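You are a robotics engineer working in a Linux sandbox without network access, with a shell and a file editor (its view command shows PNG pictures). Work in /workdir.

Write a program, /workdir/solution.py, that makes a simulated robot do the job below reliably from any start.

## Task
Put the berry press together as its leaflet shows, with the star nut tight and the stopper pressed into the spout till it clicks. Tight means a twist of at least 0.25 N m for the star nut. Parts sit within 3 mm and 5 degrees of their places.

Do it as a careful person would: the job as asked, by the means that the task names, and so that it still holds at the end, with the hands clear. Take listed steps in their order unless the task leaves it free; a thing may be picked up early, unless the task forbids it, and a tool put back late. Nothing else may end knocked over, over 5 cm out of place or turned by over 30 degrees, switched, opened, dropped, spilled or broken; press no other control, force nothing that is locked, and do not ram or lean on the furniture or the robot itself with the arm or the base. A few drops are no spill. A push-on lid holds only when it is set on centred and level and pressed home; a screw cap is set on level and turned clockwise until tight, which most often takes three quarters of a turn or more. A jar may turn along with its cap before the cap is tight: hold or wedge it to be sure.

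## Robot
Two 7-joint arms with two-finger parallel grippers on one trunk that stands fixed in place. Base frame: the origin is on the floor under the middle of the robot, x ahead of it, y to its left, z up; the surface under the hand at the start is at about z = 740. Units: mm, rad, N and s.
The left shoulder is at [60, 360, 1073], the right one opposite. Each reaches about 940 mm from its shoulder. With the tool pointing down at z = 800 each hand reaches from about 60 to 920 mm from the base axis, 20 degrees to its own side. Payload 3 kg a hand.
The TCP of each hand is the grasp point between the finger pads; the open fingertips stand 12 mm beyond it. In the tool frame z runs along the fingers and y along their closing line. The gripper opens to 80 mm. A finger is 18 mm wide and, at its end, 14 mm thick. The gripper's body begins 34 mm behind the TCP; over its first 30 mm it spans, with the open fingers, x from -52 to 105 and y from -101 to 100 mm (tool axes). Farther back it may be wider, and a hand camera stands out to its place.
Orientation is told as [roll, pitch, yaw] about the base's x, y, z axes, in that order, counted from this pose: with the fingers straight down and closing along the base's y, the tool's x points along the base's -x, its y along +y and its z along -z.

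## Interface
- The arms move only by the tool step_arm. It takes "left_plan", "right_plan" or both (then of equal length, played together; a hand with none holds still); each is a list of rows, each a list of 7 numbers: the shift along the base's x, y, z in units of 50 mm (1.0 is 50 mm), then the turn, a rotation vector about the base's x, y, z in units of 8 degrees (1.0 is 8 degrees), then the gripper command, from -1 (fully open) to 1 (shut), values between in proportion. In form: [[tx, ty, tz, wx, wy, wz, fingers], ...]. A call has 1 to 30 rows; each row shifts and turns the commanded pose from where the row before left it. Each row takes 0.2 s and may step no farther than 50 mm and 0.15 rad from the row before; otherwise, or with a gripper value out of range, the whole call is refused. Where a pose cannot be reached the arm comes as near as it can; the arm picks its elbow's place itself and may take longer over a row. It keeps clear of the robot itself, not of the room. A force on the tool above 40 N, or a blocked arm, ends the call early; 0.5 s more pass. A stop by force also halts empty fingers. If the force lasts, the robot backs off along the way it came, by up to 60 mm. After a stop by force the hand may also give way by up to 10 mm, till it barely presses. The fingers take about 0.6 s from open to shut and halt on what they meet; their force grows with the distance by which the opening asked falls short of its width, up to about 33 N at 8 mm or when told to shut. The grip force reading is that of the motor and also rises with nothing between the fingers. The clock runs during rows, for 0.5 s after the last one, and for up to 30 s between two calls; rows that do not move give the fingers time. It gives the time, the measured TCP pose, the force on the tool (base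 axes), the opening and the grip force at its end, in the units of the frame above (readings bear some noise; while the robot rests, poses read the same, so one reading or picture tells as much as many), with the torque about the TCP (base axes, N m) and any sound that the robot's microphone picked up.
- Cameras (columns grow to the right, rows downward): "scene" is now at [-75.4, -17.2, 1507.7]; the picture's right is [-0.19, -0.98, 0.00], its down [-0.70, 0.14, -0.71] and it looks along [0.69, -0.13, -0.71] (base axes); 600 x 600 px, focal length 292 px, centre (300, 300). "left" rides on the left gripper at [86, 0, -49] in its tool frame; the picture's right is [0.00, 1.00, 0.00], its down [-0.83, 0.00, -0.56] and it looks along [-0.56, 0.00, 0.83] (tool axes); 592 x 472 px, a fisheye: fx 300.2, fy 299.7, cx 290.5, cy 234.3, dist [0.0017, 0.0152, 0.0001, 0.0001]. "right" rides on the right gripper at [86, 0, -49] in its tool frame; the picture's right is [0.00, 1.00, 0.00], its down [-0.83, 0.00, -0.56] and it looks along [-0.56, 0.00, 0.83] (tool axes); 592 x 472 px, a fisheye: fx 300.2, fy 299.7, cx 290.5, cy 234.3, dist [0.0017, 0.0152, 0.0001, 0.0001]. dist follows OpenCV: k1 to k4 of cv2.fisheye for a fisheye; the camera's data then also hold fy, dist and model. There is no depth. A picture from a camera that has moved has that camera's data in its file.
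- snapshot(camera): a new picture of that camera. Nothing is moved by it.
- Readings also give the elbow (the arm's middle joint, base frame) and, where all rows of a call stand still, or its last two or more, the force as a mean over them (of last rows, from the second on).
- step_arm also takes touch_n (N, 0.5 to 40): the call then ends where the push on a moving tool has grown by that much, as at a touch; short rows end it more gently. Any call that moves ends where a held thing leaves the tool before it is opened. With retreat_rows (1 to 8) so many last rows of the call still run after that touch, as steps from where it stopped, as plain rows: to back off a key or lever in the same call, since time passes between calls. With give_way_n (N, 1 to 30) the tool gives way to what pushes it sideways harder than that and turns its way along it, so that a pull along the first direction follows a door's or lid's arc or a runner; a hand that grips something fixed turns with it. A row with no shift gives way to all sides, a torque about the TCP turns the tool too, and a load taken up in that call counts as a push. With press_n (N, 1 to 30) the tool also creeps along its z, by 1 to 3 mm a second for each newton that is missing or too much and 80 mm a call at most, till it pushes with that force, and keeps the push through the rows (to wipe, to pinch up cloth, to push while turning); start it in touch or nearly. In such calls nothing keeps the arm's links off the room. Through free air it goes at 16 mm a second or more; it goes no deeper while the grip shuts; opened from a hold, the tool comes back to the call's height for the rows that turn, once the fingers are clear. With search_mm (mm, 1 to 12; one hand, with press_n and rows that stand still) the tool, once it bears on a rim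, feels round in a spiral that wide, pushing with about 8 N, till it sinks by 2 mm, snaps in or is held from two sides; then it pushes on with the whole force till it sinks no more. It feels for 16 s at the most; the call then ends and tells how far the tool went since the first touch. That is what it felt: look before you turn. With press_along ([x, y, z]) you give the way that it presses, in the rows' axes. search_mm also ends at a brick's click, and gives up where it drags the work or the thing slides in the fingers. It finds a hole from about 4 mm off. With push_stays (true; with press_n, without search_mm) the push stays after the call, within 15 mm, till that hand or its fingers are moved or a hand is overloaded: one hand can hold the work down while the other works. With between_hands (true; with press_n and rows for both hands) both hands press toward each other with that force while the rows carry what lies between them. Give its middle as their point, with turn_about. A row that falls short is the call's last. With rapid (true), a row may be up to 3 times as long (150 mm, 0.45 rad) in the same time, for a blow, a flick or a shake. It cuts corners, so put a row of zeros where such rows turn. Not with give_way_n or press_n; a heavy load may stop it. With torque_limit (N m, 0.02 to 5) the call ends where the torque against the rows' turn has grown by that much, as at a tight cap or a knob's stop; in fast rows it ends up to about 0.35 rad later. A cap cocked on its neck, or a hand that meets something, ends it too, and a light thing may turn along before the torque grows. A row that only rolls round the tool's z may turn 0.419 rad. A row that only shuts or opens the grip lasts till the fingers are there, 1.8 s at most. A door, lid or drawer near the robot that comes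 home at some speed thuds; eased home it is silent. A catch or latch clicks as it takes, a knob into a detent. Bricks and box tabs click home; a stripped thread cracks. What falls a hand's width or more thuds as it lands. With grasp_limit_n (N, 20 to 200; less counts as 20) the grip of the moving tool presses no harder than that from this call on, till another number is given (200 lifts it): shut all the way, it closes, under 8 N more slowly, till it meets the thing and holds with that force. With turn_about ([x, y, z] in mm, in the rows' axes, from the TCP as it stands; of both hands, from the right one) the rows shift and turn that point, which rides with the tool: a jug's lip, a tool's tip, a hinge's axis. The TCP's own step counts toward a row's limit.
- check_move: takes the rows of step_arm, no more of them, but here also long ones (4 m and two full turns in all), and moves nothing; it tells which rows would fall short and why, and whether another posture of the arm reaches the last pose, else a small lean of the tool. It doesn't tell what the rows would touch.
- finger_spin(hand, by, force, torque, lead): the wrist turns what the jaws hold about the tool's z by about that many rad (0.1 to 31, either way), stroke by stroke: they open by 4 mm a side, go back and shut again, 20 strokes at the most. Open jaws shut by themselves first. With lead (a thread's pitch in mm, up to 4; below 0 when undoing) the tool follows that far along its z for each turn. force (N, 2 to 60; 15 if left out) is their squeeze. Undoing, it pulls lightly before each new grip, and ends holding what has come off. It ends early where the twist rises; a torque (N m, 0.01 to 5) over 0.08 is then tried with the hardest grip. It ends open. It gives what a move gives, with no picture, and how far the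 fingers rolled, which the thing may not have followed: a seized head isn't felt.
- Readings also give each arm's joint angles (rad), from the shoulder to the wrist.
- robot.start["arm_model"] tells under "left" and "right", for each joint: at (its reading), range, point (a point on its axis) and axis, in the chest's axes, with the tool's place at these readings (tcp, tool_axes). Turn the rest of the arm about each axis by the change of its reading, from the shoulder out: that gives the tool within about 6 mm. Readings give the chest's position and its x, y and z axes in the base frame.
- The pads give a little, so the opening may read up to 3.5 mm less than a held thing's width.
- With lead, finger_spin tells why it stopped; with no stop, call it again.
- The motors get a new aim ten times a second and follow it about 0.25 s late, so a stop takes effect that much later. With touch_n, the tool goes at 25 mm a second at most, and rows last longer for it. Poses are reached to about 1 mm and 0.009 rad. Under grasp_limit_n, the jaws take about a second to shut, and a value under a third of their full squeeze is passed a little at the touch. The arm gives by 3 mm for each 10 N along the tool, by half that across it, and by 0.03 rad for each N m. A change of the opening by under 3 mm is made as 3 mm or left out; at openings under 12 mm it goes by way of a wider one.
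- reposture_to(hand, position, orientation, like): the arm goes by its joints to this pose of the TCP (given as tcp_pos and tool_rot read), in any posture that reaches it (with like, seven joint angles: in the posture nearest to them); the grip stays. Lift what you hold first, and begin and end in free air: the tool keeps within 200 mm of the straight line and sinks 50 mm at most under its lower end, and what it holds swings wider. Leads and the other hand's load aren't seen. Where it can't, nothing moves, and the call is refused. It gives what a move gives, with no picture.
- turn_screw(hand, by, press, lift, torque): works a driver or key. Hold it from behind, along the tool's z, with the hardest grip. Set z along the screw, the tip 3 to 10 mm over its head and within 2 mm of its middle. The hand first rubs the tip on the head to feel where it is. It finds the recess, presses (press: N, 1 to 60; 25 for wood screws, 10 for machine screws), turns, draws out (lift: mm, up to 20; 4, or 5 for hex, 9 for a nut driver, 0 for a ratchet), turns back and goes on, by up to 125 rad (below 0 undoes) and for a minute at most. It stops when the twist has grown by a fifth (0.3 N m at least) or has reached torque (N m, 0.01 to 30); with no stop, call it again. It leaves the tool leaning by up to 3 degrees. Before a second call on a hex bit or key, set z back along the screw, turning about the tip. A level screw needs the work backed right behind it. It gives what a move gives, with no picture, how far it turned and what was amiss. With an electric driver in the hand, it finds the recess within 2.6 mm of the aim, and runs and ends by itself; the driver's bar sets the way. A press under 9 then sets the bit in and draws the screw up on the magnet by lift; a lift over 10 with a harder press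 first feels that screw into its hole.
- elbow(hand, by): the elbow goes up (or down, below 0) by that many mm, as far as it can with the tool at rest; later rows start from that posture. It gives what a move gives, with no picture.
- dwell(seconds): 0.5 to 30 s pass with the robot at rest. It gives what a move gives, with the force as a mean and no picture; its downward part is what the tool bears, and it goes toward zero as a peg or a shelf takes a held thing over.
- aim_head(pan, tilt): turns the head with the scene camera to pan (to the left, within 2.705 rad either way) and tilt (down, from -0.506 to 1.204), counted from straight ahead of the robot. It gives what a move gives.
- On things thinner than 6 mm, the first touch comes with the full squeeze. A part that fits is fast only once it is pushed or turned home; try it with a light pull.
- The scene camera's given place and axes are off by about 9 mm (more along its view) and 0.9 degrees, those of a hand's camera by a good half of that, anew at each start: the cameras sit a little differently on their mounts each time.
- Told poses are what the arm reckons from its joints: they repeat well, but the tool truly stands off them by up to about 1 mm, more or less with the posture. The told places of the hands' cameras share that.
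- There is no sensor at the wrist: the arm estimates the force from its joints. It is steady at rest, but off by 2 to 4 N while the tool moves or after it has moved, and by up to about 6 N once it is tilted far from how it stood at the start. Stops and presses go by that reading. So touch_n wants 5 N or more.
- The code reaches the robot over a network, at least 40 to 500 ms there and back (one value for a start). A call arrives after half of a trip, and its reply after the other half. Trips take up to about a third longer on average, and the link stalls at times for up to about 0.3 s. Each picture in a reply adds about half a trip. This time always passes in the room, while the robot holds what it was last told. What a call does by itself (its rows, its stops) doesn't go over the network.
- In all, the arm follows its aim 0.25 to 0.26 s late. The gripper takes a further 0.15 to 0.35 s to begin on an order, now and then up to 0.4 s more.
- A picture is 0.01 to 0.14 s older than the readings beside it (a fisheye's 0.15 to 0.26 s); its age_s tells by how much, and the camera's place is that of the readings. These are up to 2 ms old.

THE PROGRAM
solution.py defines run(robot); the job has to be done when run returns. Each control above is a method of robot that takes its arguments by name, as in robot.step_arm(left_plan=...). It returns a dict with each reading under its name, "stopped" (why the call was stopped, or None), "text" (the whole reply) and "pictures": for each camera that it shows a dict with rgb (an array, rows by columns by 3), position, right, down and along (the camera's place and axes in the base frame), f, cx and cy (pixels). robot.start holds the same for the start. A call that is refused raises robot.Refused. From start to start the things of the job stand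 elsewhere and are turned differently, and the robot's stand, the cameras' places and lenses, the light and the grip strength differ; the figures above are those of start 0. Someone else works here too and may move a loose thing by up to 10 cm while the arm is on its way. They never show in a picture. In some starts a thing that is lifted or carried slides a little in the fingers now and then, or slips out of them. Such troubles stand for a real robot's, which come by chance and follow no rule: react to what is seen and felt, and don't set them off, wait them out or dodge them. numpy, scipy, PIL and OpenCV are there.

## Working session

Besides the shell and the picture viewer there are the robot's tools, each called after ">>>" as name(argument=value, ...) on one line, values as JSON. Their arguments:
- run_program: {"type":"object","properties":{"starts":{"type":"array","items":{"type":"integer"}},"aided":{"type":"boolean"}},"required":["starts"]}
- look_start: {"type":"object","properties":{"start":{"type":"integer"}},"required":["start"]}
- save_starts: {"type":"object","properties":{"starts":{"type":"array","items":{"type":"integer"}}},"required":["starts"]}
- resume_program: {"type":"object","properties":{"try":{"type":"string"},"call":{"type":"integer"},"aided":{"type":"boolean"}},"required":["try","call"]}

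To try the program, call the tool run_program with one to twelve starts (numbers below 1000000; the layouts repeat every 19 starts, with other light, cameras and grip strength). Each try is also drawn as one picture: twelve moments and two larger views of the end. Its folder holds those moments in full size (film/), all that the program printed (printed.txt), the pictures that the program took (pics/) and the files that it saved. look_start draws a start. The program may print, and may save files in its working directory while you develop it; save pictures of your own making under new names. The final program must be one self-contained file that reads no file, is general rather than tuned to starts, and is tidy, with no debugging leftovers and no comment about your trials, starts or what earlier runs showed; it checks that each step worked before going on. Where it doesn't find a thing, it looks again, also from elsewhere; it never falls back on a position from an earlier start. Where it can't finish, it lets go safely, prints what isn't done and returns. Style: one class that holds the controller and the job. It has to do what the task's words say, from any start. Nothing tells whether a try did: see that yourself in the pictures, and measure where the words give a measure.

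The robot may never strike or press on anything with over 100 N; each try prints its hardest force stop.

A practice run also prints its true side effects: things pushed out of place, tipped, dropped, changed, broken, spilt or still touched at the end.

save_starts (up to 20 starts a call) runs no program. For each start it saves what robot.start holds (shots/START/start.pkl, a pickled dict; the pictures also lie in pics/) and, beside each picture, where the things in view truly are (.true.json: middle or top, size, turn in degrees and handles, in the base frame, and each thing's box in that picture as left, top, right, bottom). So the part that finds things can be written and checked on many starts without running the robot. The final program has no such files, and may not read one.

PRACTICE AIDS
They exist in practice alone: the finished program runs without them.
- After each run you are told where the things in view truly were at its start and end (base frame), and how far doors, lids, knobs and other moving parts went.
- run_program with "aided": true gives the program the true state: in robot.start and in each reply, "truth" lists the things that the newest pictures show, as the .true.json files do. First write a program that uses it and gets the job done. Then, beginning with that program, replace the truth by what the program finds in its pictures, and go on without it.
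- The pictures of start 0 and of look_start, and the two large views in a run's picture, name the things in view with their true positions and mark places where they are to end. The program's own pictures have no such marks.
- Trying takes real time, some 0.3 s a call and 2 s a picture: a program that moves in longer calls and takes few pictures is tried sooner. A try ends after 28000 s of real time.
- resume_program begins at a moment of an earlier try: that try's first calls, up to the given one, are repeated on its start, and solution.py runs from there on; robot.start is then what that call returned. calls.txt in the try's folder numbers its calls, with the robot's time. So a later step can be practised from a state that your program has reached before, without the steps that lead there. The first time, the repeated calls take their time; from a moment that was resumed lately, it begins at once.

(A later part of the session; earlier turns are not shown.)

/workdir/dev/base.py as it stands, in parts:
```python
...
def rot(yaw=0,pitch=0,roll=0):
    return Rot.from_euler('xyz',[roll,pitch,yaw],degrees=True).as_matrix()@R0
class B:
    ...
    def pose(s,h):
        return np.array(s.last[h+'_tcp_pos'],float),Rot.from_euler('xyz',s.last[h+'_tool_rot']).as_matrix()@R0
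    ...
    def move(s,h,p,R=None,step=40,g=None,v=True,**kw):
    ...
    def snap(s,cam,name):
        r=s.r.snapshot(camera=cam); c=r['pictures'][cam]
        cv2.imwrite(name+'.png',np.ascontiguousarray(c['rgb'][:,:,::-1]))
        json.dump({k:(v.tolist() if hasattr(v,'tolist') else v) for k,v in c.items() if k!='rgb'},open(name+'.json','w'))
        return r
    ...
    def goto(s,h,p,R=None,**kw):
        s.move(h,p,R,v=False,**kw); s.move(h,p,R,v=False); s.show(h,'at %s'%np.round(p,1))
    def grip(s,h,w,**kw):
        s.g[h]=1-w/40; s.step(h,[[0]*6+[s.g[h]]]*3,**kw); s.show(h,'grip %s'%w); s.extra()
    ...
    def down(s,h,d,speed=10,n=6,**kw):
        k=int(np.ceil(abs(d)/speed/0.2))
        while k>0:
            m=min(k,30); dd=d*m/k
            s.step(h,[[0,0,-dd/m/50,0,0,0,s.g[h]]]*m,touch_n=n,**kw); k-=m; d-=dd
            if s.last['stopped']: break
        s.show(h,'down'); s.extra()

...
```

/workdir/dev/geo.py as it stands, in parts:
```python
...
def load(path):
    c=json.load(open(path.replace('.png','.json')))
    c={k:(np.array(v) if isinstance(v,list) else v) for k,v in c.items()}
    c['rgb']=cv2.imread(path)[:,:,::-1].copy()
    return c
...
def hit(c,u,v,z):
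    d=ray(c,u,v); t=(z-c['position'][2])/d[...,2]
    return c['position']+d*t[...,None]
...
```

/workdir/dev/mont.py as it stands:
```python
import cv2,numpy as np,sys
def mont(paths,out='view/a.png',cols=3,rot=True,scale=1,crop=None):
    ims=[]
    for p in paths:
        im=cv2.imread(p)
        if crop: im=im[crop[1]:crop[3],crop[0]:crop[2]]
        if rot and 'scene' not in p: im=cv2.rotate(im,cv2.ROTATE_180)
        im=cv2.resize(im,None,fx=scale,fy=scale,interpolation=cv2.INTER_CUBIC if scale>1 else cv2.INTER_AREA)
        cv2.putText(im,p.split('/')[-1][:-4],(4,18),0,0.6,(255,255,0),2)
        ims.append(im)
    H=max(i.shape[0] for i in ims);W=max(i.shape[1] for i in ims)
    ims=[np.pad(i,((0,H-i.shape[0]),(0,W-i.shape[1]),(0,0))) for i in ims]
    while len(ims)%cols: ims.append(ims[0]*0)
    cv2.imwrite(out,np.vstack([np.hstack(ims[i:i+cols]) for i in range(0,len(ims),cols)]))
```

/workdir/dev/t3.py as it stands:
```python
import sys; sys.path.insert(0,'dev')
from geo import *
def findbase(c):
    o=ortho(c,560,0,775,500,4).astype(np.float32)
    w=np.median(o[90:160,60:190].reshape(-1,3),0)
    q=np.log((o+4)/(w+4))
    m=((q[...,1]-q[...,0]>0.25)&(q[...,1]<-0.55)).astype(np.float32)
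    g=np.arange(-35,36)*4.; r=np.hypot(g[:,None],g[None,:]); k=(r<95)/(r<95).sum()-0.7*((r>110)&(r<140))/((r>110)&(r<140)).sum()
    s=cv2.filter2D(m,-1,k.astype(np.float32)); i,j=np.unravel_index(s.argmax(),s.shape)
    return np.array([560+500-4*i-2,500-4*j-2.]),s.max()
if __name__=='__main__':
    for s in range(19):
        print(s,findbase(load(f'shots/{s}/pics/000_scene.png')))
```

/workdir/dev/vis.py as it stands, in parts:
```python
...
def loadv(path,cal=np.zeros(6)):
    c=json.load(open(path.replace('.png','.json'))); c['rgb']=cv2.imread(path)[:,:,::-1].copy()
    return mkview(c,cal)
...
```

View /workdir/view/a.png

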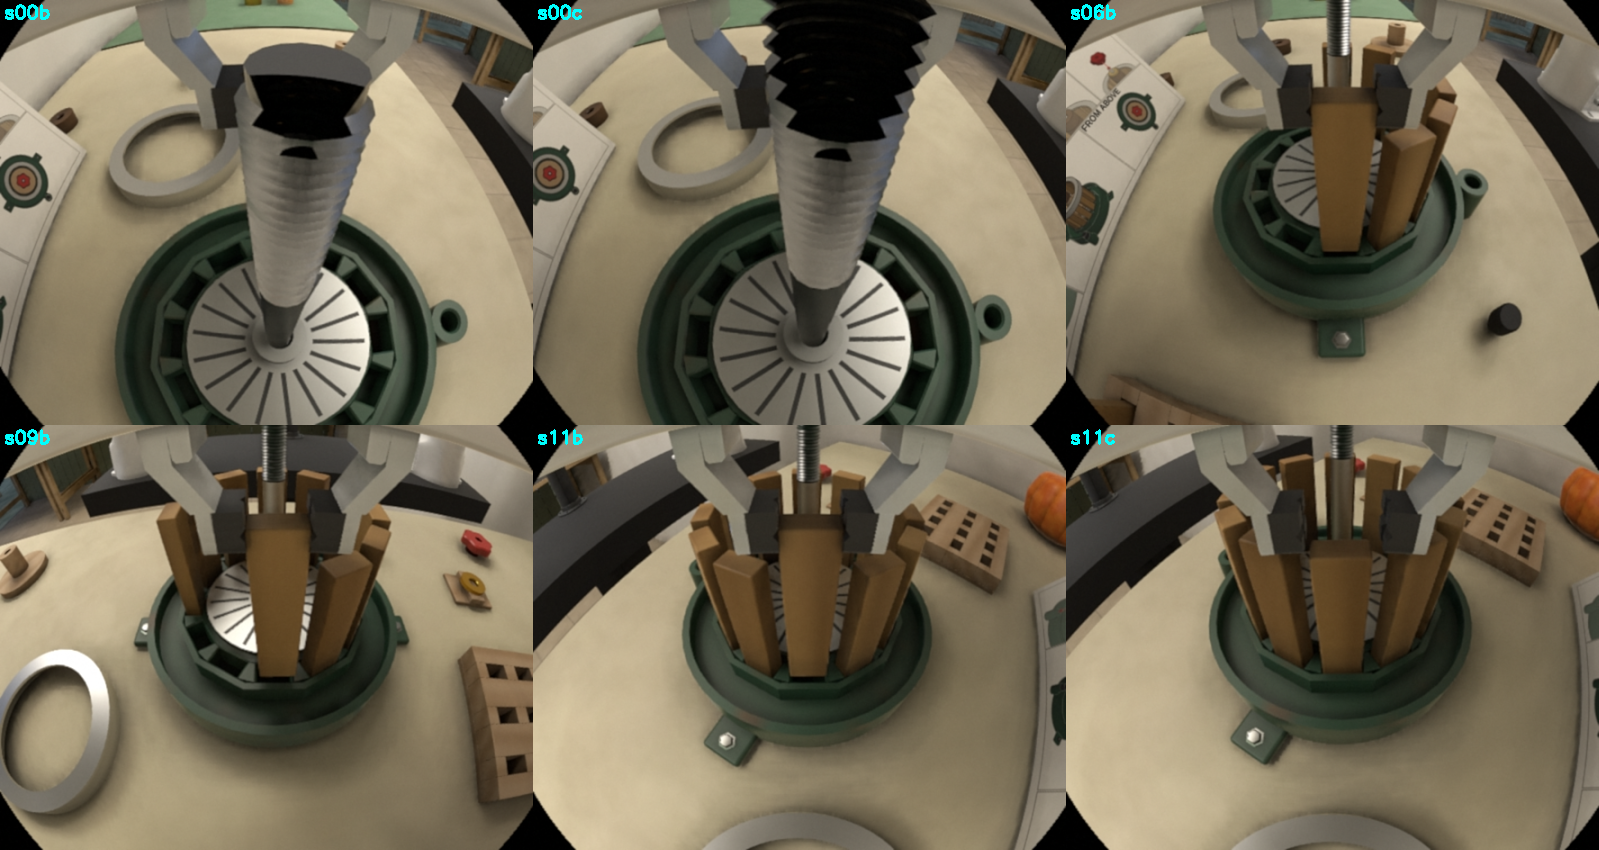

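```bash
cd /workdir
python3 - <<'E'
import sys,json; sys.path.insert(0,'dev')
from t3 import *
for s in range(19):
    b=findbase(load(f'shots/{s}/pics/000_scene.png'))[0]
    b=np.array([round((b[0]-10)/50)*50+10,round((b[1]-40)/50)*50+40])
    T=json.load(open(f'shots/{s}/pics/000_scene.true.json'))['things']
    S=np.array([t['centre'][:2] for t in T if t['name']=='oak stave']); yaw=[t['yaw'] for t in T if t['name']=='oak stave'][0]
    dl=np.hypot(*(S-[60,360]).T); dr=np.hypot(*(S-[60,-360]).T)
    print(s,b,'L-far socket',round(np.hypot(*(b-[60,360]))+60),'R-far',round(np.hypot(*(b-[60,-360]))+60),'rack',S.mean(0).round(),yaw,'dl',dl.min().round(),dl.max().round(),'dr',dr.min().round(),[(t['name'][-4:],[int(x) for x in t['centre'][:2]]) for t in T if t['name']!='oak stave'])
E
cat dev/base.py > solution.py; cat >> solution.py <<'E'
def run(robot):
    b=B(robot); h='right'; C=np.array([559.6,-59.5])
    b.grip(h,32)
    H=np.array([662.5,-252.4]); e=np.array([0,-65.])
    b.move(h,[*(H+e),900],rot(),v=False); b.goto(h,[*(H+e),800]); b.snap(h,'h0'); b.down(h,800-763,20); b.snap(h,'h1')
    b.grip(h,0); b.snap(h,'h2'); b.move(h,[*(H+e),980],v=False); b.snap(h,'h3'); b.move(h,[*(C+e),980],v=False); b.goto(h,[*(C+e),892.5]); b.snap(h,'h4')
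    b.grip(h,32); b.snap(h,'h5')
    b.move(h,[*(C+e),980],v=False);  b.move(h,[*(C-[90,0]),960],v=False); b.snap(h,'h6'); b.move(h,[*(C-[150,0]),900],rot(0,-20),v=False); b.snap(h,'h7')
    b.move(h,[400,-380,1100],rot(),v=False)
E
```

```text
0 [560 -60] L-far socket 713 R-far 643 rack [672. 193.] -98.0 dl 588.0 686.0 dr 752.0 [('disc', [462, -237]), ('nger', [441, -451]), ('hoop', [663, -254]), ('acer', [665, -433])]
1 [610 140] L-far socket 652 R-far 803 rack [677. 384.] -88.0 dl 576.0 663.0 dr 895.0 [('disc', [490, -250]), ('nger', [699, -322]), ('hoop', [666, -80]), ('acer', [432, 29])]
2 [510  90] L-far socket 585 R-far 696 rack [549. 358.] -78.0 dl 439.0 545.0 dr 798.0 [('disc', [597, -101]), ('nger', [366, -174]), ('hoop', [547, -284]), ('acer', [627, 0])]
3 [510 140] L-far socket 561 R-far 733 rack [541. 373.] -117.0 dl 417.0 548.0 dr 813.0 [('disc', [348, 23]), ('nger', [400, -227]), ('hoop', [607, -113]), ('acer', [679, 135])]
4 [560 -10] L-far socket 682 R-far 670 rack [664. 208.] -112.0 dl 576.0 675.0 dr 758.0 [('disc', [416, -103]), ('nger', [470, -312]), ('hoop', [670, -243]), ('acer', [567, -469])]
5 [460  40] L-far socket 572 R-far 626 rack [553. 248.] -106.0 dl 463.0 554.0 dr 712.0 [('disc', [257, 85]), ('nger', [354, -391]), ('hoop', [647, -352]), ('acer', [408, -139])]
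6 [510  40] L-far socket 612 R-far 662 rack [523. 315.] -95.0 dl 423.0 511.0 dr 745.0 [('disc', [321, -72]), ('nger', [384, -226]), ('hoop', [599, -186]), ('acer', [747, -347])]
7 [460  90] L-far socket 543 R-far 662 rack [580. 247.] -70.0 dl 465.0 600.0 dr 734.0 [('disc', [341, -138]), ('nger', [356, -298]), ('hoop', [566, -147]), ('acer', [599, -395])]
8 [510  40] L-far socket 612 R-far 662 rack [573. 333.] -87.0 dl 469.0 565.0 dr 789.0 [('disc', [382, -182]), ('nger', [397, -415]), ('hoop', [562, -218]), ('acer', [641, -374])]
9 [560 -10] L-far socket 682 R-far 670 rack [557. 252.] -92.0 dl 459.0 563.0 dr 716.0 [('disc', [398, -163]), ('nger', [644, -429]), ('hoop', [680, -234]), ('acer', [863, -317])]
10 [460 140] L-far socket 517 R-far 700 rack [553. 422.] -65.0 dl 441.0 557.0 dr 857.0 [('disc', [316, 12]), ('nger', [378, -130]), ('hoop', [549, -50]), ('acer', [581, -279])]
11 [ 560 -110] L-far socket 746 R-far 619 rack [566. 173.] -100.0 dl 490.0 593.0 dr 662.0 [('disc', [456, -267]), ('nger', [421, -440]), ('hoop', [633, -348]), ('acer', [776, -386])]
12 [510  90] L-far socket 585 R-far 696 rack [589. 357.] -102.0 dl 479.0 584.0 dr 819.0 [('disc', [391, -76]), ('nger', [362, -223]), ('hoop', [600, -130]), ('acer', [455, -340])]
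13 [460 -10] L-far socket 605 R-far 592 rack [544. 220.] -61.0 dl 432.0 576.0 dr 697.0 [('disc', [381, -220]), ('nger', [277, -437]), ('hoop', [565, -218]), ('acer', [410, -356])]
14 [560 -10] L-far socket 682 R-far 670 rack [621. 223.] -128.0 dl 516.0 641.0 dr 746.0 [('disc', [493, -240]), ('nger', [454, -396]), ('hoop', [662, -245]), ('acer', [691, -104])]
15 [560 -10] L-far socket 682 R-far 670 rack [660. 224.] -66.0 dl 546.0 685.0 dr 778.0 [('disc', [382, -135]), ('nger', [501, -454]), ('hoop', [625, -217]), ('acer', [491, -154])]
16 [560 -10] L-far socket 682 R-far 670 rack [633. 188.] -51.0 dl 525.0 671.0 dr 748.0 [('disc', [431, -202]), ('nger', [580, -446]), ('hoop', [632, -231]), ('acer', [770, -340])]
17 [560  90] L-far socket 628 R-far 733 rack [642. 333.] -106.0 dl 530.0 640.0 dr 833.0 [('disc', [429, -58]), ('nger', [439, -335]), ('hoop', [609, -174]), ('acer', [685, -320])]
18 [610 140] L-far socket 652 R-far 803 rack [705. 400.] -103.0 dl 591.0 705.0 dr 925.0 [('disc', [487, -53]), ('nger', [517, -271]), ('hoop', [721, -54]), ('acer', [925, -174])]
```

>>> resume_program(try="009_start0", call=198)

```text
start 0: the program ran to its end; ended at 385 s after 23 calls; force stops 1, the hardest at 40 N; side effects: none; picture: runs/010_start0/film.png
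truly, at the start (base frame, mm): oak stave middle [639.0, 258.0, 796.0], turned -98.0 degrees; oak stave middle [633.0, 219.0, 796.0], turned -98.0 degrees; oak stave middle [627.0, 179.0, 796.0], turned -98.0 degrees; oak stave middle [622.0, 140.0, 796.0], turned -98.0 degrees; oak stave middle [681.0, 252.0, 796.0], turned -98.0 degrees; oak stave middle [675.0, 213.0, 796.0], turned -98.0 degrees; oak stave middle [669.0, 173.0, 796.0], turned -98.0 degrees; oak stave middle [663.0, 133.0, 796.0], turned -98.0 degrees; oak stave middle [722.0, 246.0, 796.0], turned -98.0 degrees; oak stave middle [716.0, 207.0, 796.0], turned -98.0 degrees; oak stave middle [710.0, 167.0, 796.0], turned -98.0 degrees; oak stave middle [705.0, 127.0, 796.0], turned -98.0 degrees; drain disc middle [462.0, -237.0, 750.0], turned 135.0 degrees; beech plunger middle [441.0, -451.0, 766.0], turned 154.0 degrees; basket hoop middle [663.0, -254.0, 749.0], turned 119.0 degrees; walnut spacer middle [665.0, -433.0, 751.0], turned -83.0 degrees
truly, at the end (base frame, mm): oak stave middle [500.0, -60.0, 812.0], turned -90.0 degrees; oak stave middle [508.0, -90.0, 812.0], turned -60.0 degrees; oak stave middle [530.0, -112.0, 812.0], turned -31.0 degrees; oak stave middle [560.0, -120.0, 812.0], turned -180.0 degrees; oak stave middle [590.0, -8.0, 812.0], turned 150.0 degrees; oak stave middle [560.0, 0.0, 812.0], turned 180.0 degrees; oak stave middle [530.0, -8.0, 812.0], turned -150.0 degrees; oak stave middle [508.0, -30.0, 812.0], turned -121.0 degrees; oak stave middle [590.0, -112.0, 812.0], turned 30.0 degrees; oak stave middle [612.0, -90.0, 812.0], turned 60.0 degrees; oak stave middle [620.0, -60.0, 812.0], turned 90.0 degrees; oak stave middle [612.0, -30.0, 812.0],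 turned 120.0 degrees; drain disc middle [559.0, -60.0, 790.0], turned 135.0 degrees; beech plunger middle [441.0, -451.0, 766.0], turned 154.0 degrees; basket hoop middle [560.0, -59.0, 856.0], turned 119.0 degrees; walnut spacer middle [665.0, -433.0, 751.0], turned -83.0 degrees
grip 32 t 355.8 [400.4, -379.4, 1098.5] [0.0, 0.0, -0.002] F [0.8, 0.0, 0.0] T [-0.02, 0.19, -0.08] w 32.0 0.1 stop 
at [ 662.5 -317.4  800. ] t 360.9 [662.8, -317.3, 799.1] [0.0, 0.0, -0.002] F [0.3, 0.1, 0.4] T [0.07, 0.12, -0.05] w 32.0 0.1 stop 
down t 364.3 [662.5, -317.4, 762.9] [0.0, 0.0, -0.002] F [0.3, 0.9, 0.1] T [-0.09, 0.02, -0.1] w 32.0 0.1 stop 
grip 0 t 366.6 [662.4, -317.4, 762.8] [-0.002, -0.002, -0.002] F [0.4, 0.6, 0.3] T [-0.13, -0.02, -0.12] w 16.1 33.3 stop 
at [ 559.6 -124.5  892.5] t 374.2 [559.1, -124.8, 892.1] [-0.002, 0.0, -0.002] F [-0.5, -1.1, -0.3] T [0.13, -0.03, -0.05] w 16.1 33.0 stop 
grip 32 t 376.4 [559.2, -124.7, 892.2] [-0.002, 0.0, -0.002] F [-0.7, -1.0, 0.9] T [0.23, 0.05, -0.04] w 32.2 0.1 stop
```

```bash
cd /workdir
python3 -c "
import sys; sys.path.insert(0,'dev')
from mont import mont
mont(['runs/010_start0/h%s.png'%k for k in '034567'],scale=0.9)"; head -3 runs/010_start0/calls.txt;  tail -2 runs/010_start0/calls.txt
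```

```text
1 2.7 s step_arm
2 4.7 s step_arm
3 7.0 s step_arm
220 382.1 s snapshot
221 385.2 s step_arm
```

View /workdir/view/a.png

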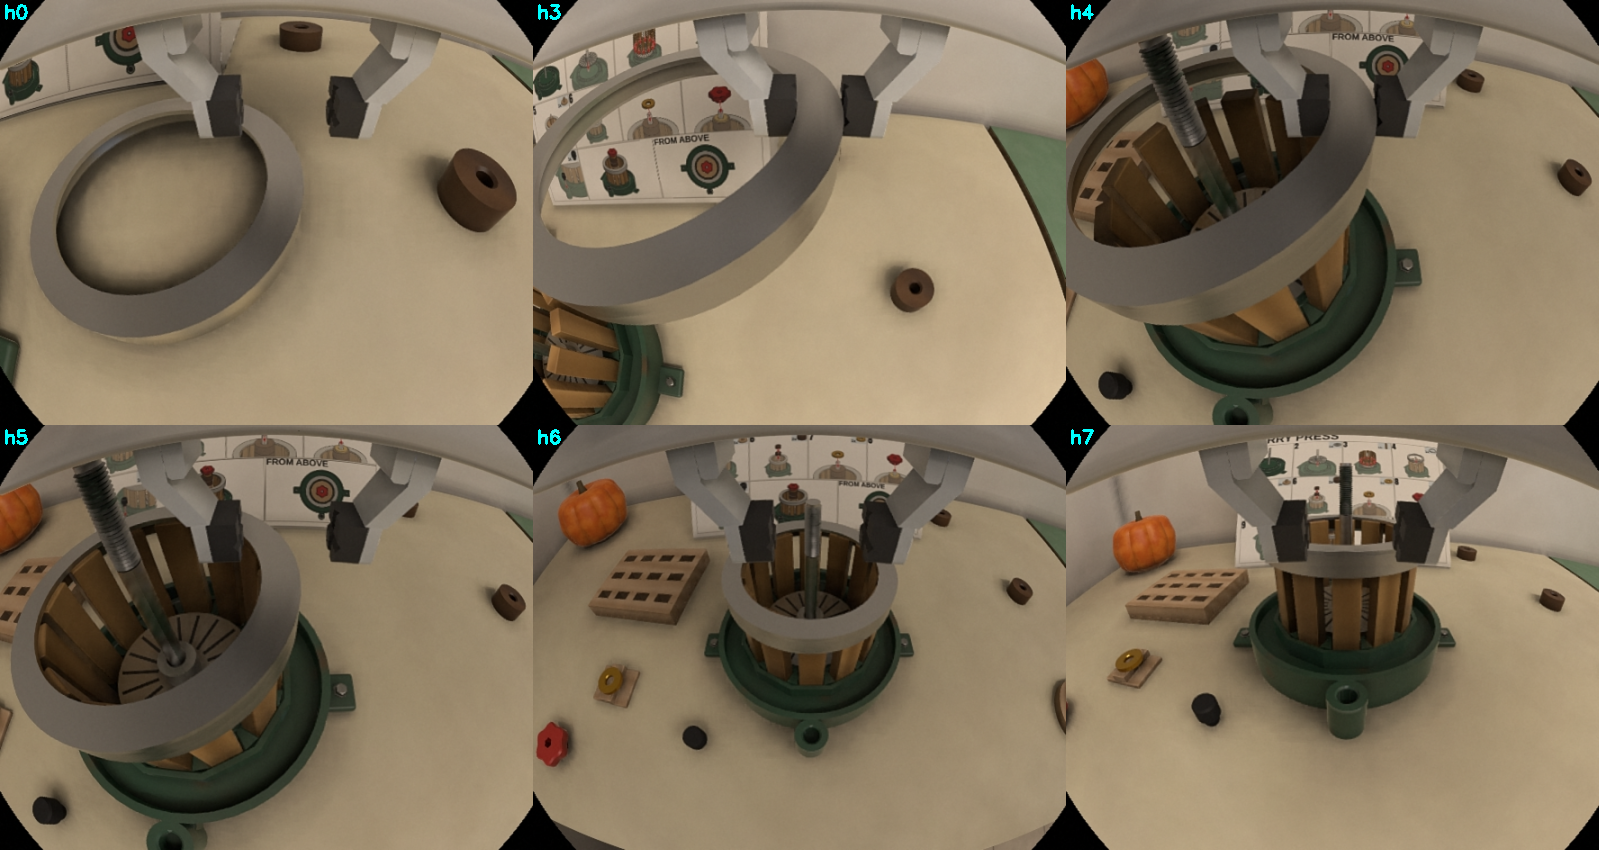

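```bash
cd /workdir; cat dev/base.py > solution.py; cat >> solution.py <<'E'
def lean(a,d): 
    d=np.radians(d); return Rot.from_rotvec(np.radians(a)*np.array([np.sin(d),-np.cos(d),0])).as_matrix()
def run(robot):
    b=B(robot); h='right'; C=np.array([559.6,-59.7]); b.g[h]=0.2
    def put(P,z,top,w,rel,tag,yaw=0):
        b.grip(h,w); b.move(h,[*P,900],rot(yaw),v=False); b.goto(h,[*P,z+35]); b.snap(h,tag+'0'); b.down(h,b.pose(h)[0][2]-z,20)
        b.grip(h,0); b.move(h,[*P,1010],v=False); b.move(h,[*C,1010],rot(),v=False); b.goto(h,[*C,924+z-740+5]); b.snap(h,tag+'1')
        b.down(h,b.pose(h)[0][2]-rel,10,8); b.snap(h,tag+'2'); b.grip(h,w); b.snap(h,tag+'3'); b.move(h,[*C,1000],v=False)
    put([440.5,-449.6],792,52,50,893,'p')
    put([664.8,-431.5],760,22,64,893,'a')
    R=lean(22,0)@rot(70); P=np.array([873,-325.])
    b.move(h,[780,-380,900],R); b.move(h,[*(P-[20,0]),810],R); b.snap(h,'f0');  b.move(h,[*P,765],R,step=4,touch_n=8); b.snap(h,'f1'); b.grip(h,0); b.snap(h,'f2')
    b.move(h,[*(P-[10,0]),800]); b.snap(h,'f3'); b.move(h,[664.8,-431.5,800]); b.down(h,35,10); b.grip(h,64); b.snap(h,'f4'); b.move(h,[650,-431.5,850]); b.move(h,[664.8,-431.5,850],rot()); b.snap(h,'f5')
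E
```

```text
(no output)
```

>>> resume_program(try="010_start0", call=221)

```text
start 0: the program ran to its end; ended at 486 s after 51 calls; force stops 0; side effects: none; picture: runs/011_start0/film.png
truly, at the start (base frame, mm): oak stave middle [639.0, 258.0, 796.0], turned -98.0 degrees; oak stave middle [633.0, 219.0, 796.0], turned -98.0 degrees; oak stave middle [627.0, 179.0, 796.0], turned -98.0 degrees; oak stave middle [622.0, 140.0, 796.0], turned -98.0 degrees; oak stave middle [681.0, 252.0, 796.0], turned -98.0 degrees; oak stave middle [675.0, 213.0, 796.0], turned -98.0 degrees; oak stave middle [669.0, 173.0, 796.0], turned -98.0 degrees; oak stave middle [663.0, 133.0, 796.0], turned -98.0 degrees; oak stave middle [722.0, 246.0, 796.0], turned -98.0 degrees; oak stave middle [716.0, 207.0, 796.0], turned -98.0 degrees; oak stave middle [710.0, 167.0, 796.0], turned -98.0 degrees; oak stave middle [705.0, 127.0, 796.0], turned -98.0 degrees; drain disc middle [462.0, -237.0, 750.0], turned 135.0 degrees; beech plunger middle [441.0, -451.0, 766.0], turned 154.0 degrees; basket hoop middle [663.0, -254.0, 749.0], turned 119.0 degrees; walnut spacer middle [665.0, -433.0, 751.0], turned -83.0 degrees
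truly, at the end (base frame, mm): oak stave middle [500.0, -60.0, 812.0], turned -90.0 degrees; oak stave middle [508.0, -90.0, 812.0], turned -60.0 degrees; oak stave middle [530.0, -112.0, 812.0], turned -31.0 degrees; oak stave middle [560.0, -120.0, 812.0], turned -180.0 degrees; oak stave middle [590.0, -8.0, 812.0], turned 150.0 degrees; oak stave middle [560.0, 0.0, 812.0], turned 180.0 degrees; oak stave middle [530.0, -8.0, 812.0], turned -150.0 degrees; oak stave middle [508.0, -30.0, 812.0], turned -121.0 degrees; oak stave middle [590.0, -112.0, 812.0], turned 30.0 degrees; oak stave middle [612.0, -90.0, 812.0], turned 60.0 degrees; oak stave middle [620.0, -60.0, 812.0], turned 90.0 degrees; oak stave middle [612.0, -30.0, 812.0], turned 120.0 degrees; drain disc middle [559.0, -60.0, 790.0], turned 135.0 degrees; beech plunger middle [560.0, -60.0, 827.0], turned 153.0 degrees; basket hoop middle [560.0, -59.0, 856.0], turned 119.0 degrees; walnut spacer middle [559.0, -60.0, 864.0], turned -82.0 degrees
, 0.05] w 33.3 32.7 stop 
grip 50 t 418.6 [559.0, -59.3, 892.6] [-0.002, 0.002, 0.004] F [-0.6, 0.6, 0.4] T [-0.06, 0.0, 0.03] w 50.4 0.2 stop 
grip 64 t 423.2 [560.6, -58.5, 999.1] [-0.002, 0.002, 0.004] F [0.3, -1.6, -0.1] T [0.24, 0.01, 0.02] w 64.5 0.1 stop 
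at [ 664.8 -431.5  795. ] t 429.3 [664.8, -431.5, 794.8] [-0.002, 0.002, 0.004] F [-0.1, 0.1, -0.1] T [0.09, -0.04, -0.08] w 64.5 0.0 stop 
down t 432.4 [664.4, -431.9, 760.0] [-0.002, 0.002, 0.004] F [-0.7, -1.7, 1.0] T [0.31, 0.01, -0.06] w 64.5 0.0 stop 
grip 0 t 434.9 [664.5, -431.8, 760.0] [-0.002, 0.002, -0.004] F [-0.3, -1.9, 1.1] T [0.25, 0.19, 0.07] w 45.0 33.0 stop 
at [559.6 -59.7 949. ] t 443.7 [560.1, -59.8, 948.9] [0.003, -0.002, 0.002] F [0.8, -0.6, -0.3] T [0.15, 0.1, -0.08] w 45.0 33.0 stop 
down t 450.6 [559.7, -60.1, 892.9] [0.003, -0.002, 0.002] F [0.1, -0.1, 0.3] T [0.1, 0.12, 0.0] w 45.0 32.9 stop 
grip 64 t 453.0 [559.7, -60.1, 892.9] [0.003, -0.002, 0.002] F [0.2, -0.1, 0.6] T [0.09, 0.13, 0.0] w 64.0 0.0 stop 
move [ 780 -380  900] t 458.7 [780.1, -378.6, 900.8] [-0.368, -0.131, 1.242] F [-0.7, 0.4, -1.0] T [0.05, -0.06, -0.04] w 64.0 0.0 stop 
move [ 853. -325.  810.] t 461.3 [853.0, -326.0, 810.4] [-0.36, -0.13, 1.25] F [0.2, 0.3, -1.8] T [0.11, 0.06, -0.07] w 64.0 0.1 stop 
move [ 873. -325.  765.] t 465.4 [870.6, -325.3, 768.6] [-0.358, -0.127, 1.248] F [-0.1, 0.2, -0.9] T [0.06, -0.03, -0.07] w 64.0 0.1 stop stopped in row 13 (right hand): the force on the tool changed by as much as was asked; the commanded pose now lies on the row's line, as far along as the tool got
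grip 0 t 467.9 [872.3, -324.4, 774.1] [-0.368, -0.127, 1.241] F [-0.9, 0.9, 6.5] T [0.1, -0.13, -0.08] w 0.0 25.9 stop 
move [ 863. -325.  800.] t 469.6 [861.6, -325.6, 794.2] [-0.363, -0.127, 1.239] F [-1.0, 0.3, -0.2] T [0.04, -0.03, -0.15] w 0.0 25.6 stop 
move [ 664.8 -431.5  800. ] t 472.9 [665.2, -431.1, 800.6] [-0.361, -0.128, 1.241] F [0.6, -0.4, 0.2] T [0.13, 0.12, 0.03] w 0.0 25.6 stop 
down t 478.1 [665.0, -430.4, 765.9] [-0.361, -0.128, 1.239] F [1.1, 0.6, -0.9] T [0.15, 0.17, 0.1] w 0.0 25.4 stop 
grip 64 t 480.1 [666.5, -431.9, 768.7] [-0.365, -0.128, 1.241] F [3.8, -1.7, 2.7] T [0.15, 0.06, -0.09] w 63.7 0.1 stop 
move [ 650.  -431.5  850. ] t 482.2 [647.8, -430.5, 847.5] [-0.361, -0.128, 1.241] F [1.4, -0.3, -0.6] T [0.22, 0.21, 0.05] w 64.2 0.1 stop 
move [ 664.8 -431.5  850. ] t 485.1 [665.2, -431.6, 848.7] [0.002, 0.004, 0.002] F [-0.3, -1.3, 0.3] T [0.15, 0.13, -0.07] w 64.2 0.0 stop
```

```bash
cd /workdir; python3 -c "
import sys; sys.path.insert(0,'dev')
from mont import mont
mont(['runs/011_start0/%s.png'%k for k in 'p1 p3 a1 a3 f0 f1'.split()],scale=0.8)"; head -8 runs/011_start0/printed.txt | cut -c1-200; grep -n heard runs/011_start0/printed.txt; awk '$1>=248' runs/011_start0/calls.txt | tr '\n' ';'
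```

```text
grip 50 t 386.8 [401.0, -379.6, 1099.5] [-0.003, 0.0, 0.0] F [0.7, -0.7, -0.9] T [0.07, 0.19, -0.04] w 50.2 0.0 stop 
at [ 440.5 -449.6  827. ] t 391.4 [441.1, -449.6, 826.6] [-0.002, 0.0, -0.002] F [0.0, -1.1, 0.1] T [0.2, 0.09, -0.01] w 50.2 0.1 stop 
down t 394.5 [440.8, -449.8, 792.3] [-0.002, 0.0, -0.002] F [0.2, -0.1, 0.4] T [0.13, 0.08, 0.03] w 50.2 0.0 stop 
grip 0 t 396.4 [440.8, -449.9, 792.3] [-0.002, 0.0, -0.002] F [0.1, -0.2, 0.3] T [0.16, 0.04, 0.02] w 33.3 32.7 stop 
at [559.6 -59.7 981. ] t 405.1 [560.4, -58.8, 980.4] [-0.002, 0.002, 0.004] F [0.7, 0.1, -2.0] T [0.03, 0.03, -0.04] w 33.3 33.0 stop 
down t 416.2 [559.0, -59.3, 892.5] [-0.002, 0.002, 0.004] F [-0.5, 0.5, -0.4] T [-0.05, 0.02, 0.05] w 33.3 32.7 stop 
grip 50 t 418.6 [559.0, -59.3, 892.6] [-0.002, 0.002, 0.004] F [-0.6, 0.6, 0.4] T [-0.06, 0.0, 0.03] w 50.4 0.2 stop 
grip 64 t 423.2 [560.6, -58.5, 999.1] [-0.002, 0.002, 0.004] F [0.3, -1.6, -0.1] T [0.24, 0.01, 0.02] w 64.5 0.1 stop 
248 440.7 s step_arm;249 442.7 s step_arm;250 443.7 s step_arm;251 444.0 s snapshot;252 450.6 s step_arm;253 451.0 s snapshot;254 453.0 s step_arm;255 453.3 s snapshot;256 454.9 s step_arm;257 458.7 s step_arm;258 461.3 s step_arm;259 461.6 s snapshot;260 465.4 s step_arm;261 465.7 s snapshot;262 467.9 s step_arm;263 468.2 s snapshot;264 469.6 s step_arm;265 469.9 s snapshot;266 472.9 s step_arm;267 478.1 s step_arm;268 480.1 s step_arm;269 480.5 s snapshot;270 482.2 s step_arm;271 485.1 s step_arm;272 485.4 s snapshot;
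```

View /workdir/view/a.png

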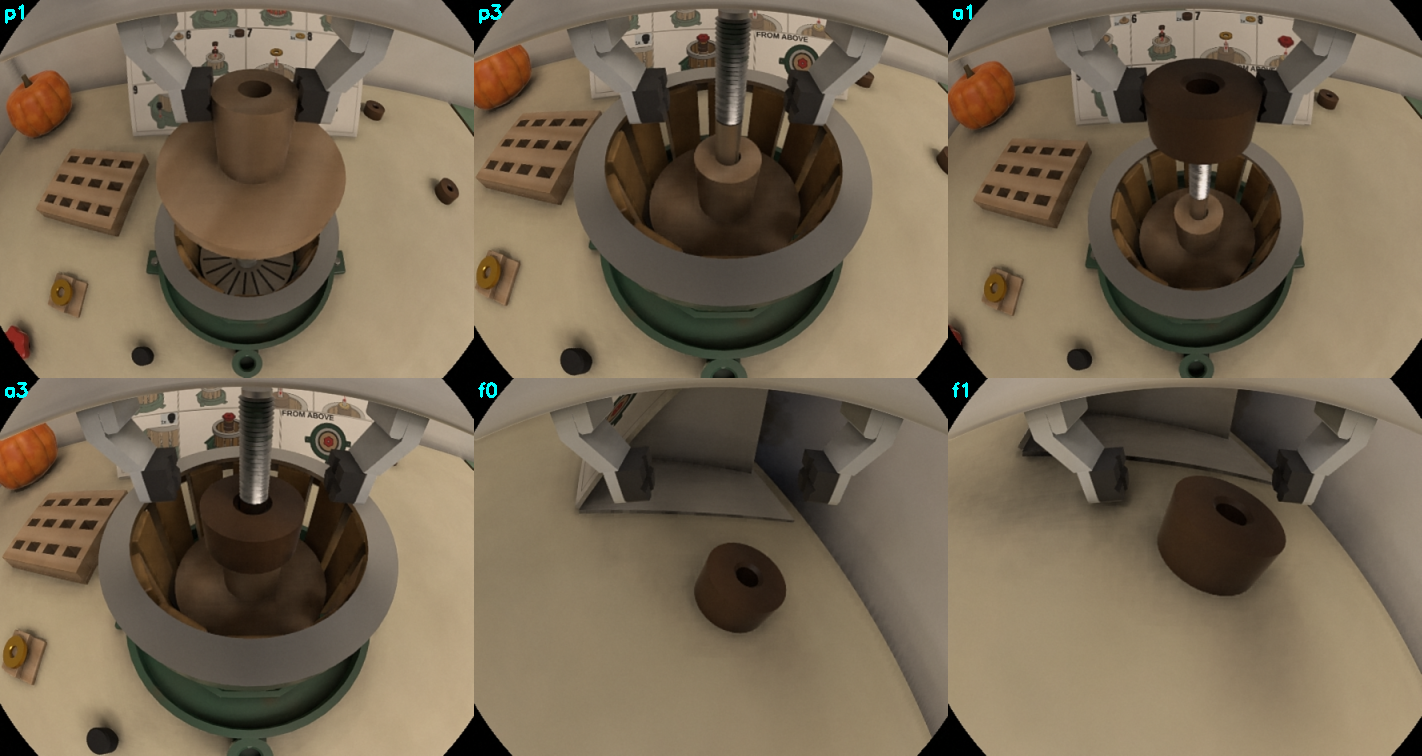

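```bash
cd /workdir
python3 - <<'E'
import sys,pickle; sys.path.insert(0,'dev')
from vis import *
import geo
cal=pickle.load(open('dev/cal0.pkl','rb'))[0,'right'][3:]
def C(p):
    v=loadv(p,cal); c=geo.load(p); c['position']=v.p; c['right'],c['down'],c['along']=v.M; return c
f=lambda u,v,i,j:(591-(u/0.8-592*j),471-(v/0.8-472*i))
c0=C('runs/011_start0/f0.png'); c1=C('runs/011_start0/f1.png')
print(geo.hit(c0,*f(748,575,1,1),762),geo.hit(c1,*f(1231,511,1,2),762))
print('leaflet plate',geo.hit(c0,*f(577,513,1,1),740),geo.hit(c0,*f(793,521,1,1),740),geo.hit(c0,*f(752,472,1,1),742), 'table edge',geo.hit(c0,*f(930,730,1,1),740),geo.hit(c0,*f(800,520,1,1),740))
E
```

```text
[ 878.45766104 -342.74494523  762.        ] [ 877.57501535 -342.95036786  762.        ]
leaflet plate [ 793.30802417 -268.65666668  740.        ] [ 987.43995132 -266.78334252  740.        ] [ 981.35249195 -179.67841767  742.        ] table edge [1012.70930446 -505.76085834  740.        ] [1000.96362412 -263.72720055  740.        ]
```

```bash
cd /workdir; cat >> dev/base.py <<'E'
def lean(a,d): 
    d=np.radians(d); return Rot.from_rotvec(np.radians(a)*np.array([np.sin(d),-np.cos(d),0])).as_matrix()
E
cat dev/base.py > solution.py; cat >> solution.py <<'E'
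def run(robot):
    b=B(robot); h='right'; C=np.array([559.6,-59.7]); b.g[h]=-0.6
    def put(P,z,top,w,rel,tag,yaw=0,bot=740):
        b.grip(h,w); b.move(h,[*P,900],rot(yaw),v=False); b.goto(h,[*P,z+35]); b.snap(h,tag+'0'); b.down(h,b.pose(h)[0][2]-z,20)
        b.grip(h,0); b.move(h,[*P,1010],v=False); b.move(h,[*C,1010],rot(),v=False); b.goto(h,[*C,924+z-bot+5]); b.snap(h,tag+'1')
        b.down(h,b.pose(h)[0][2]-rel,10,8); b.snap(h,tag+'2'); b.grip(h,w); b.snap(h,tag+'3'); b.move(h,[*C,1000],v=False)
    R=lean(18,45)@rot(45); P=np.array([878,-343.])
    b.move(h,[780,-400,900],R); b.move(h,[*(P-[10,10]),800],R); b.snap(h,'f0');  b.move(h,[*P,760],R,step=4,touch_n=8); b.snap(h,'f1'); b.grip(h,0); b.snap(h,'f2')
    b.move(h,[*(P-[10,10]),785]); b.snap(h,'f3'); b.move(h,[664.8,-431.5,785]); b.down(h,24,10); b.grip(h,64); b.snap(h,'f4'); b.move(h,[650,-445,820]); b.move(h,[664.8,-431.5,850],rot()); b.snap(h,'f5')
    put([664.8,-431.5],760,22,64,895,'b')
    b.move(h,[400,-380,1100],rot(),v=False)
    h='left'; C=np.array([559.6,-60.1])
    put([497.5,183.7],764,20,52,907,'w',bot=755,yaw=-10)
    b.move(h,[402.5,254.3,900],rot()); b.snap(h,'n0'); b.move(h,[402.5+100,254.3,800],rot(0,0)); b.snap(h,'n1'); b.move(h,[402.5,254.3,800]); b.snap(h,'n2')
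E
```

```text
(no output)
```

>>> resume_program(try="011_start0", call=256)

```text
start 0: the program ran to its end; ended at 552 s after 57 calls; force stops 0; side effects: none; picture: runs/012_start0/film.png
truly, at the start (base frame, mm): oak stave middle [639.0, 258.0, 796.0], turned -98.0 degrees; oak stave middle [633.0, 219.0, 796.0], turned -98.0 degrees; oak stave middle [627.0, 179.0, 796.0], turned -98.0 degrees; oak stave middle [622.0, 140.0, 796.0], turned -98.0 degrees; oak stave middle [681.0, 252.0, 796.0], turned -98.0 degrees; oak stave middle [675.0, 213.0, 796.0], turned -98.0 degrees; oak stave middle [669.0, 173.0, 796.0], turned -98.0 degrees; oak stave middle [663.0, 133.0, 796.0], turned -98.0 degrees; oak stave middle [722.0, 246.0, 796.0], turned -98.0 degrees; oak stave middle [716.0, 207.0, 796.0], turned -98.0 degrees; oak stave middle [710.0, 167.0, 796.0], turned -98.0 degrees; oak stave middle [705.0, 127.0, 796.0], turned -98.0 degrees; drain disc middle [462.0, -237.0, 750.0], turned 135.0 degrees; beech plunger middle [441.0, -451.0, 766.0], turned 154.0 degrees; basket hoop middle [663.0, -254.0, 749.0], turned 119.0 degrees; walnut spacer middle [665.0, -433.0, 751.0], turned -83.0 degrees
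truly, at the end (base frame, mm): oak stave middle [500.0, -60.0, 812.0], turned -90.0 degrees; oak stave middle [508.0, -90.0, 812.0], turned -60.0 degrees; oak stave middle [530.0, -112.0, 812.0], turned -31.0 degrees; oak stave middle [560.0, -120.0, 812.0], turned -180.0 degrees; oak stave middle [590.0, -8.0, 812.0], turned 150.0 degrees; oak stave middle [560.0, 0.0, 812.0], turned 180.0 degrees; oak stave middle [530.0, -8.0, 812.0], turned -150.0 degrees; oak stave middle [508.0, -30.0, 812.0], turned -121.0 degrees; oak stave middle [590.0, -112.0, 812.0], turned 30.0 degrees; oak stave middle [612.0, -90.0, 812.0], turned 60.0 degrees; oak stave middle [620.0, -60.0, 812.0], turned 90.0 degrees; oak stave middle [612.0, -30.0, 812.0], turned 120.0 degrees; drain disc middle [559.0, -60.0, 790.0], turned 135.0 degrees; beech plunger middle [560.0, -60.0, 827.0], turned 153.0 degrees; basket hoop middle [560.0, -59.0, 856.0], turned 119.0 degrees; walnut spacer middle [559.0, -60.0, 864.0], turned -82.0 degrees
grip 64 t 476.8 [664.7, -432.3, 762.0] [-0.002, -0.316, 0.787] F [0.1, -0.1, -0.2] T [0.28, 0.03, 0.23] w 64.2 0.0 stop 
move [ 650 -445  820] t 479.3 [651.0, -444.3, 818.9] [-0.002, -0.316, 0.787] F [-0.8, -0.2, -1.2] T [0.19, -0.09, 0.01] w 64.2 0.0 stop 
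move [ 664.8 -431.5  850. ] t 482.3 [663.9, -432.3, 850.0] [0.002, -0.003, -0.004] F [0.8, 0.4, 0.2] T [0.08, 0.13, -0.01] w 64.2 0.0 stop 
grip 64 t 484.2 [663.9, -432.3, 850.1] [0.002, -0.003, -0.004] F [0.8, 0.3, 0.3] T [0.12, 0.13, 0.0] w 64.2 0.0 stop 
at [ 664.8 -431.5  795. ] t 487.9 [665.2, -431.1, 795.2] [0.002, 0.004, 0.005] F [-0.5, 0.8, -0.3] T [0.07, -0.02, -0.09] w 64.2 0.1 stop 
down t 491.2 [665.2, -431.7, 760.8] [0.0, 0.002, 0.005] F [0.0, 0.7, 0.4] T [0.0, 0.02, 0.07] w 64.2 0.0 stop 
grip 0 t 493.2 [665.3, -431.6, 760.6] [0.0, 0.002, 0.005] F [0.1, 0.4, 0.1] T [0.13, 0.01, -0.06] w 45.2 32.8 stop 
at [559.6 -59.7 949. ] t 500.7 [559.2, -59.3, 949.5] [0.003, 0.0, -0.002] F [0.8, -0.7, -0.9] T [0.26, 0.08, -0.06] w 45.2 32.7 stop 
down t 507.6 [559.6, -59.9, 896.2] [0.003, 0.0, -0.002] F [-0.8, -1.5, 0.2] T [0.19, -0.09, 0.05] w 45.2 32.6 stop 
grip 64 t 509.9 [559.7, -59.8, 896.0] [0.003, 0.0, -0.002] F [-0.6, -1.3, 0.3] T [0.23, -0.04, 0.03] w 64.2 0.1 stop 
grip 52 t 517.5 [400.0, 379.2, 1099.7] [-0.003, 0.002, 0.002] F [0.5, 1.5, -1.3] T [-0.07, 0.12, 0.03] w 52.0 0.0 stop 
at [497.5 183.7 799. ] t 522.7 [498.2, 183.8, 798.7] [0.0, 0.0, -0.169] F [0.0, 1.2, -1.5] T [-0.1, 0.11, 0.03] w 52.0 0.0 stop 
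down t 525.9 [497.7, 184.1, 764.1] [0.0, 0.0, -0.169] F [-0.6, -0.9, -1.1] T [0.25, 0.06, 0.06] w 52.0 0.1 stop 
grip 0 t 527.9 [497.8, 184.0, 763.9] [0.0, 0.0, -0.169] F [-0.6, -0.9, -1.0] T [0.23, 0.07, 0.06] w 34.8 33.0 stop 
at [559.6 -60.1 938. ] t 534.6 [559.5, -59.7, 938.4] [0.005, 0.002, -0.003] F [0.2, -0.5, -1.2] T [0.09, 0.2, 0.02] w 34.8 33.2 stop 
down t 539.1 [560.0, -59.9, 908.8] [0.004, 0.002, -0.003] F [0.3, 0.0, 3.9] T [0.12, 0.14, 0.05] w 34.8 33.0 stop 
grip 52 t 541.7 [560.1, -60.0, 908.9] [0.004, 0.003, -0.003] F [0.8, -0.3, -1.8] T [0.14, 0.08, 0.03] w 52.0 0.0 stop 
move [402.5 254.3 900. ] t 546.8 [402.9, 254.8, 899.4] [0.0, -0.002, -0.004] F [1.4, -0.2, -1.3] T [0.12, 0.13, 0.08] w 52.0 0.1 stop 
move [502.5 254.3 800. ] t 548.9 [502.2, 253.9, 800.0] [0.002, 0.003, 0.007] F [-1.1, -0.3, -1.9] T [0.04, 0.04, 0.01] w 52.0 0.1 stop 
move [402.5 254.3 800. ] t 550.9 [402.5, 254.3, 800.3] [0.0, -0.002, 0.007] F [1.7, -1.6, -1.7] T [0.39, 0.4, 0.01] w 52.0 0.1 stop
```

```bash
cd /workdir; python3 -c "
import sys; sys.path.insert(0,'dev')
from mont import mont
mont(['runs/012_start0/%s.png'%k for k in 'f1 f3 b3 w0 w1 w3 n0 n1 n2'.split()],scale=0.8)"; head -9 runs/012_start0/printed.txt | cut -c1-200; grep -n heard runs/012_start0/printed.txt; tail -1 runs/012_start0/calls.txt
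```

```text
move [ 780 -400  900] t 458.7 [780.0, -398.8, 900.9] [0.002, -0.314, 0.786] F [-1.0, 0.2, -0.8] T [0.17, -0.06, -0.04] w 64.0 0.1 stop 
move [ 868. -353.  800.] t 460.3 [868.6, -352.6, 801.4] [-0.003, -0.312, 0.782] F [-0.4, 0.0, -0.8] T [0.19, 0.01, -0.12] w 64.0 0.0 stop 
move [ 878. -343.  760.] t 464.6 [878.0, -343.5, 758.4] [-0.005, -0.314, 0.789] F [0.1, 0.0, -0.5] T [0.18, 0.1, 0.06] w 64.0 0.1 stop 
grip 0 t 467.6 [878.1, -343.5, 758.6] [-0.007, -0.314, 0.789] F [0.0, 0.1, -0.6] T [0.17, 0.1, 0.06] w 44.2 33.3 stop 
move [ 868. -353.  785.] t 469.4 [867.8, -353.2, 784.0] [-0.002, -0.314, 0.787] F [-0.8, -0.6, -1.0] T [0.3, -0.11, 0.03] w 44.2 33.4 stop 
move [ 664.8 -431.5  785. ] t 471.9 [664.9, -431.1, 785.9] [-0.002, -0.316, 0.787] F [0.2, 0.4, -0.8] T [0.24, 0.05, -0.06] w 44.2 32.8 stop 
down t 475.1 [664.9, -432.2, 762.1] [-0.002, -0.316, 0.787] F [-0.3, 0.0, -0.5] T [0.27, 0.02, 0.27] w 44.2 32.9 stop 
grip 64 t 476.8 [664.7, -432.3, 762.0] [-0.002, -0.316, 0.787] F [0.1, -0.1, -0.2] T [0.28, 0.03, 0.23] w 64.2 0.0 stop 
move [ 650 -445  820] t 479.3 [651.0, -444.3, 818.9] [-0.002, -0.316, 0.787] F [-0.8, -0.2, -1.2] T [0.19, -0.09, 0.01] w 64.2 0.0 stop 
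313 551.2 s snapshot
```

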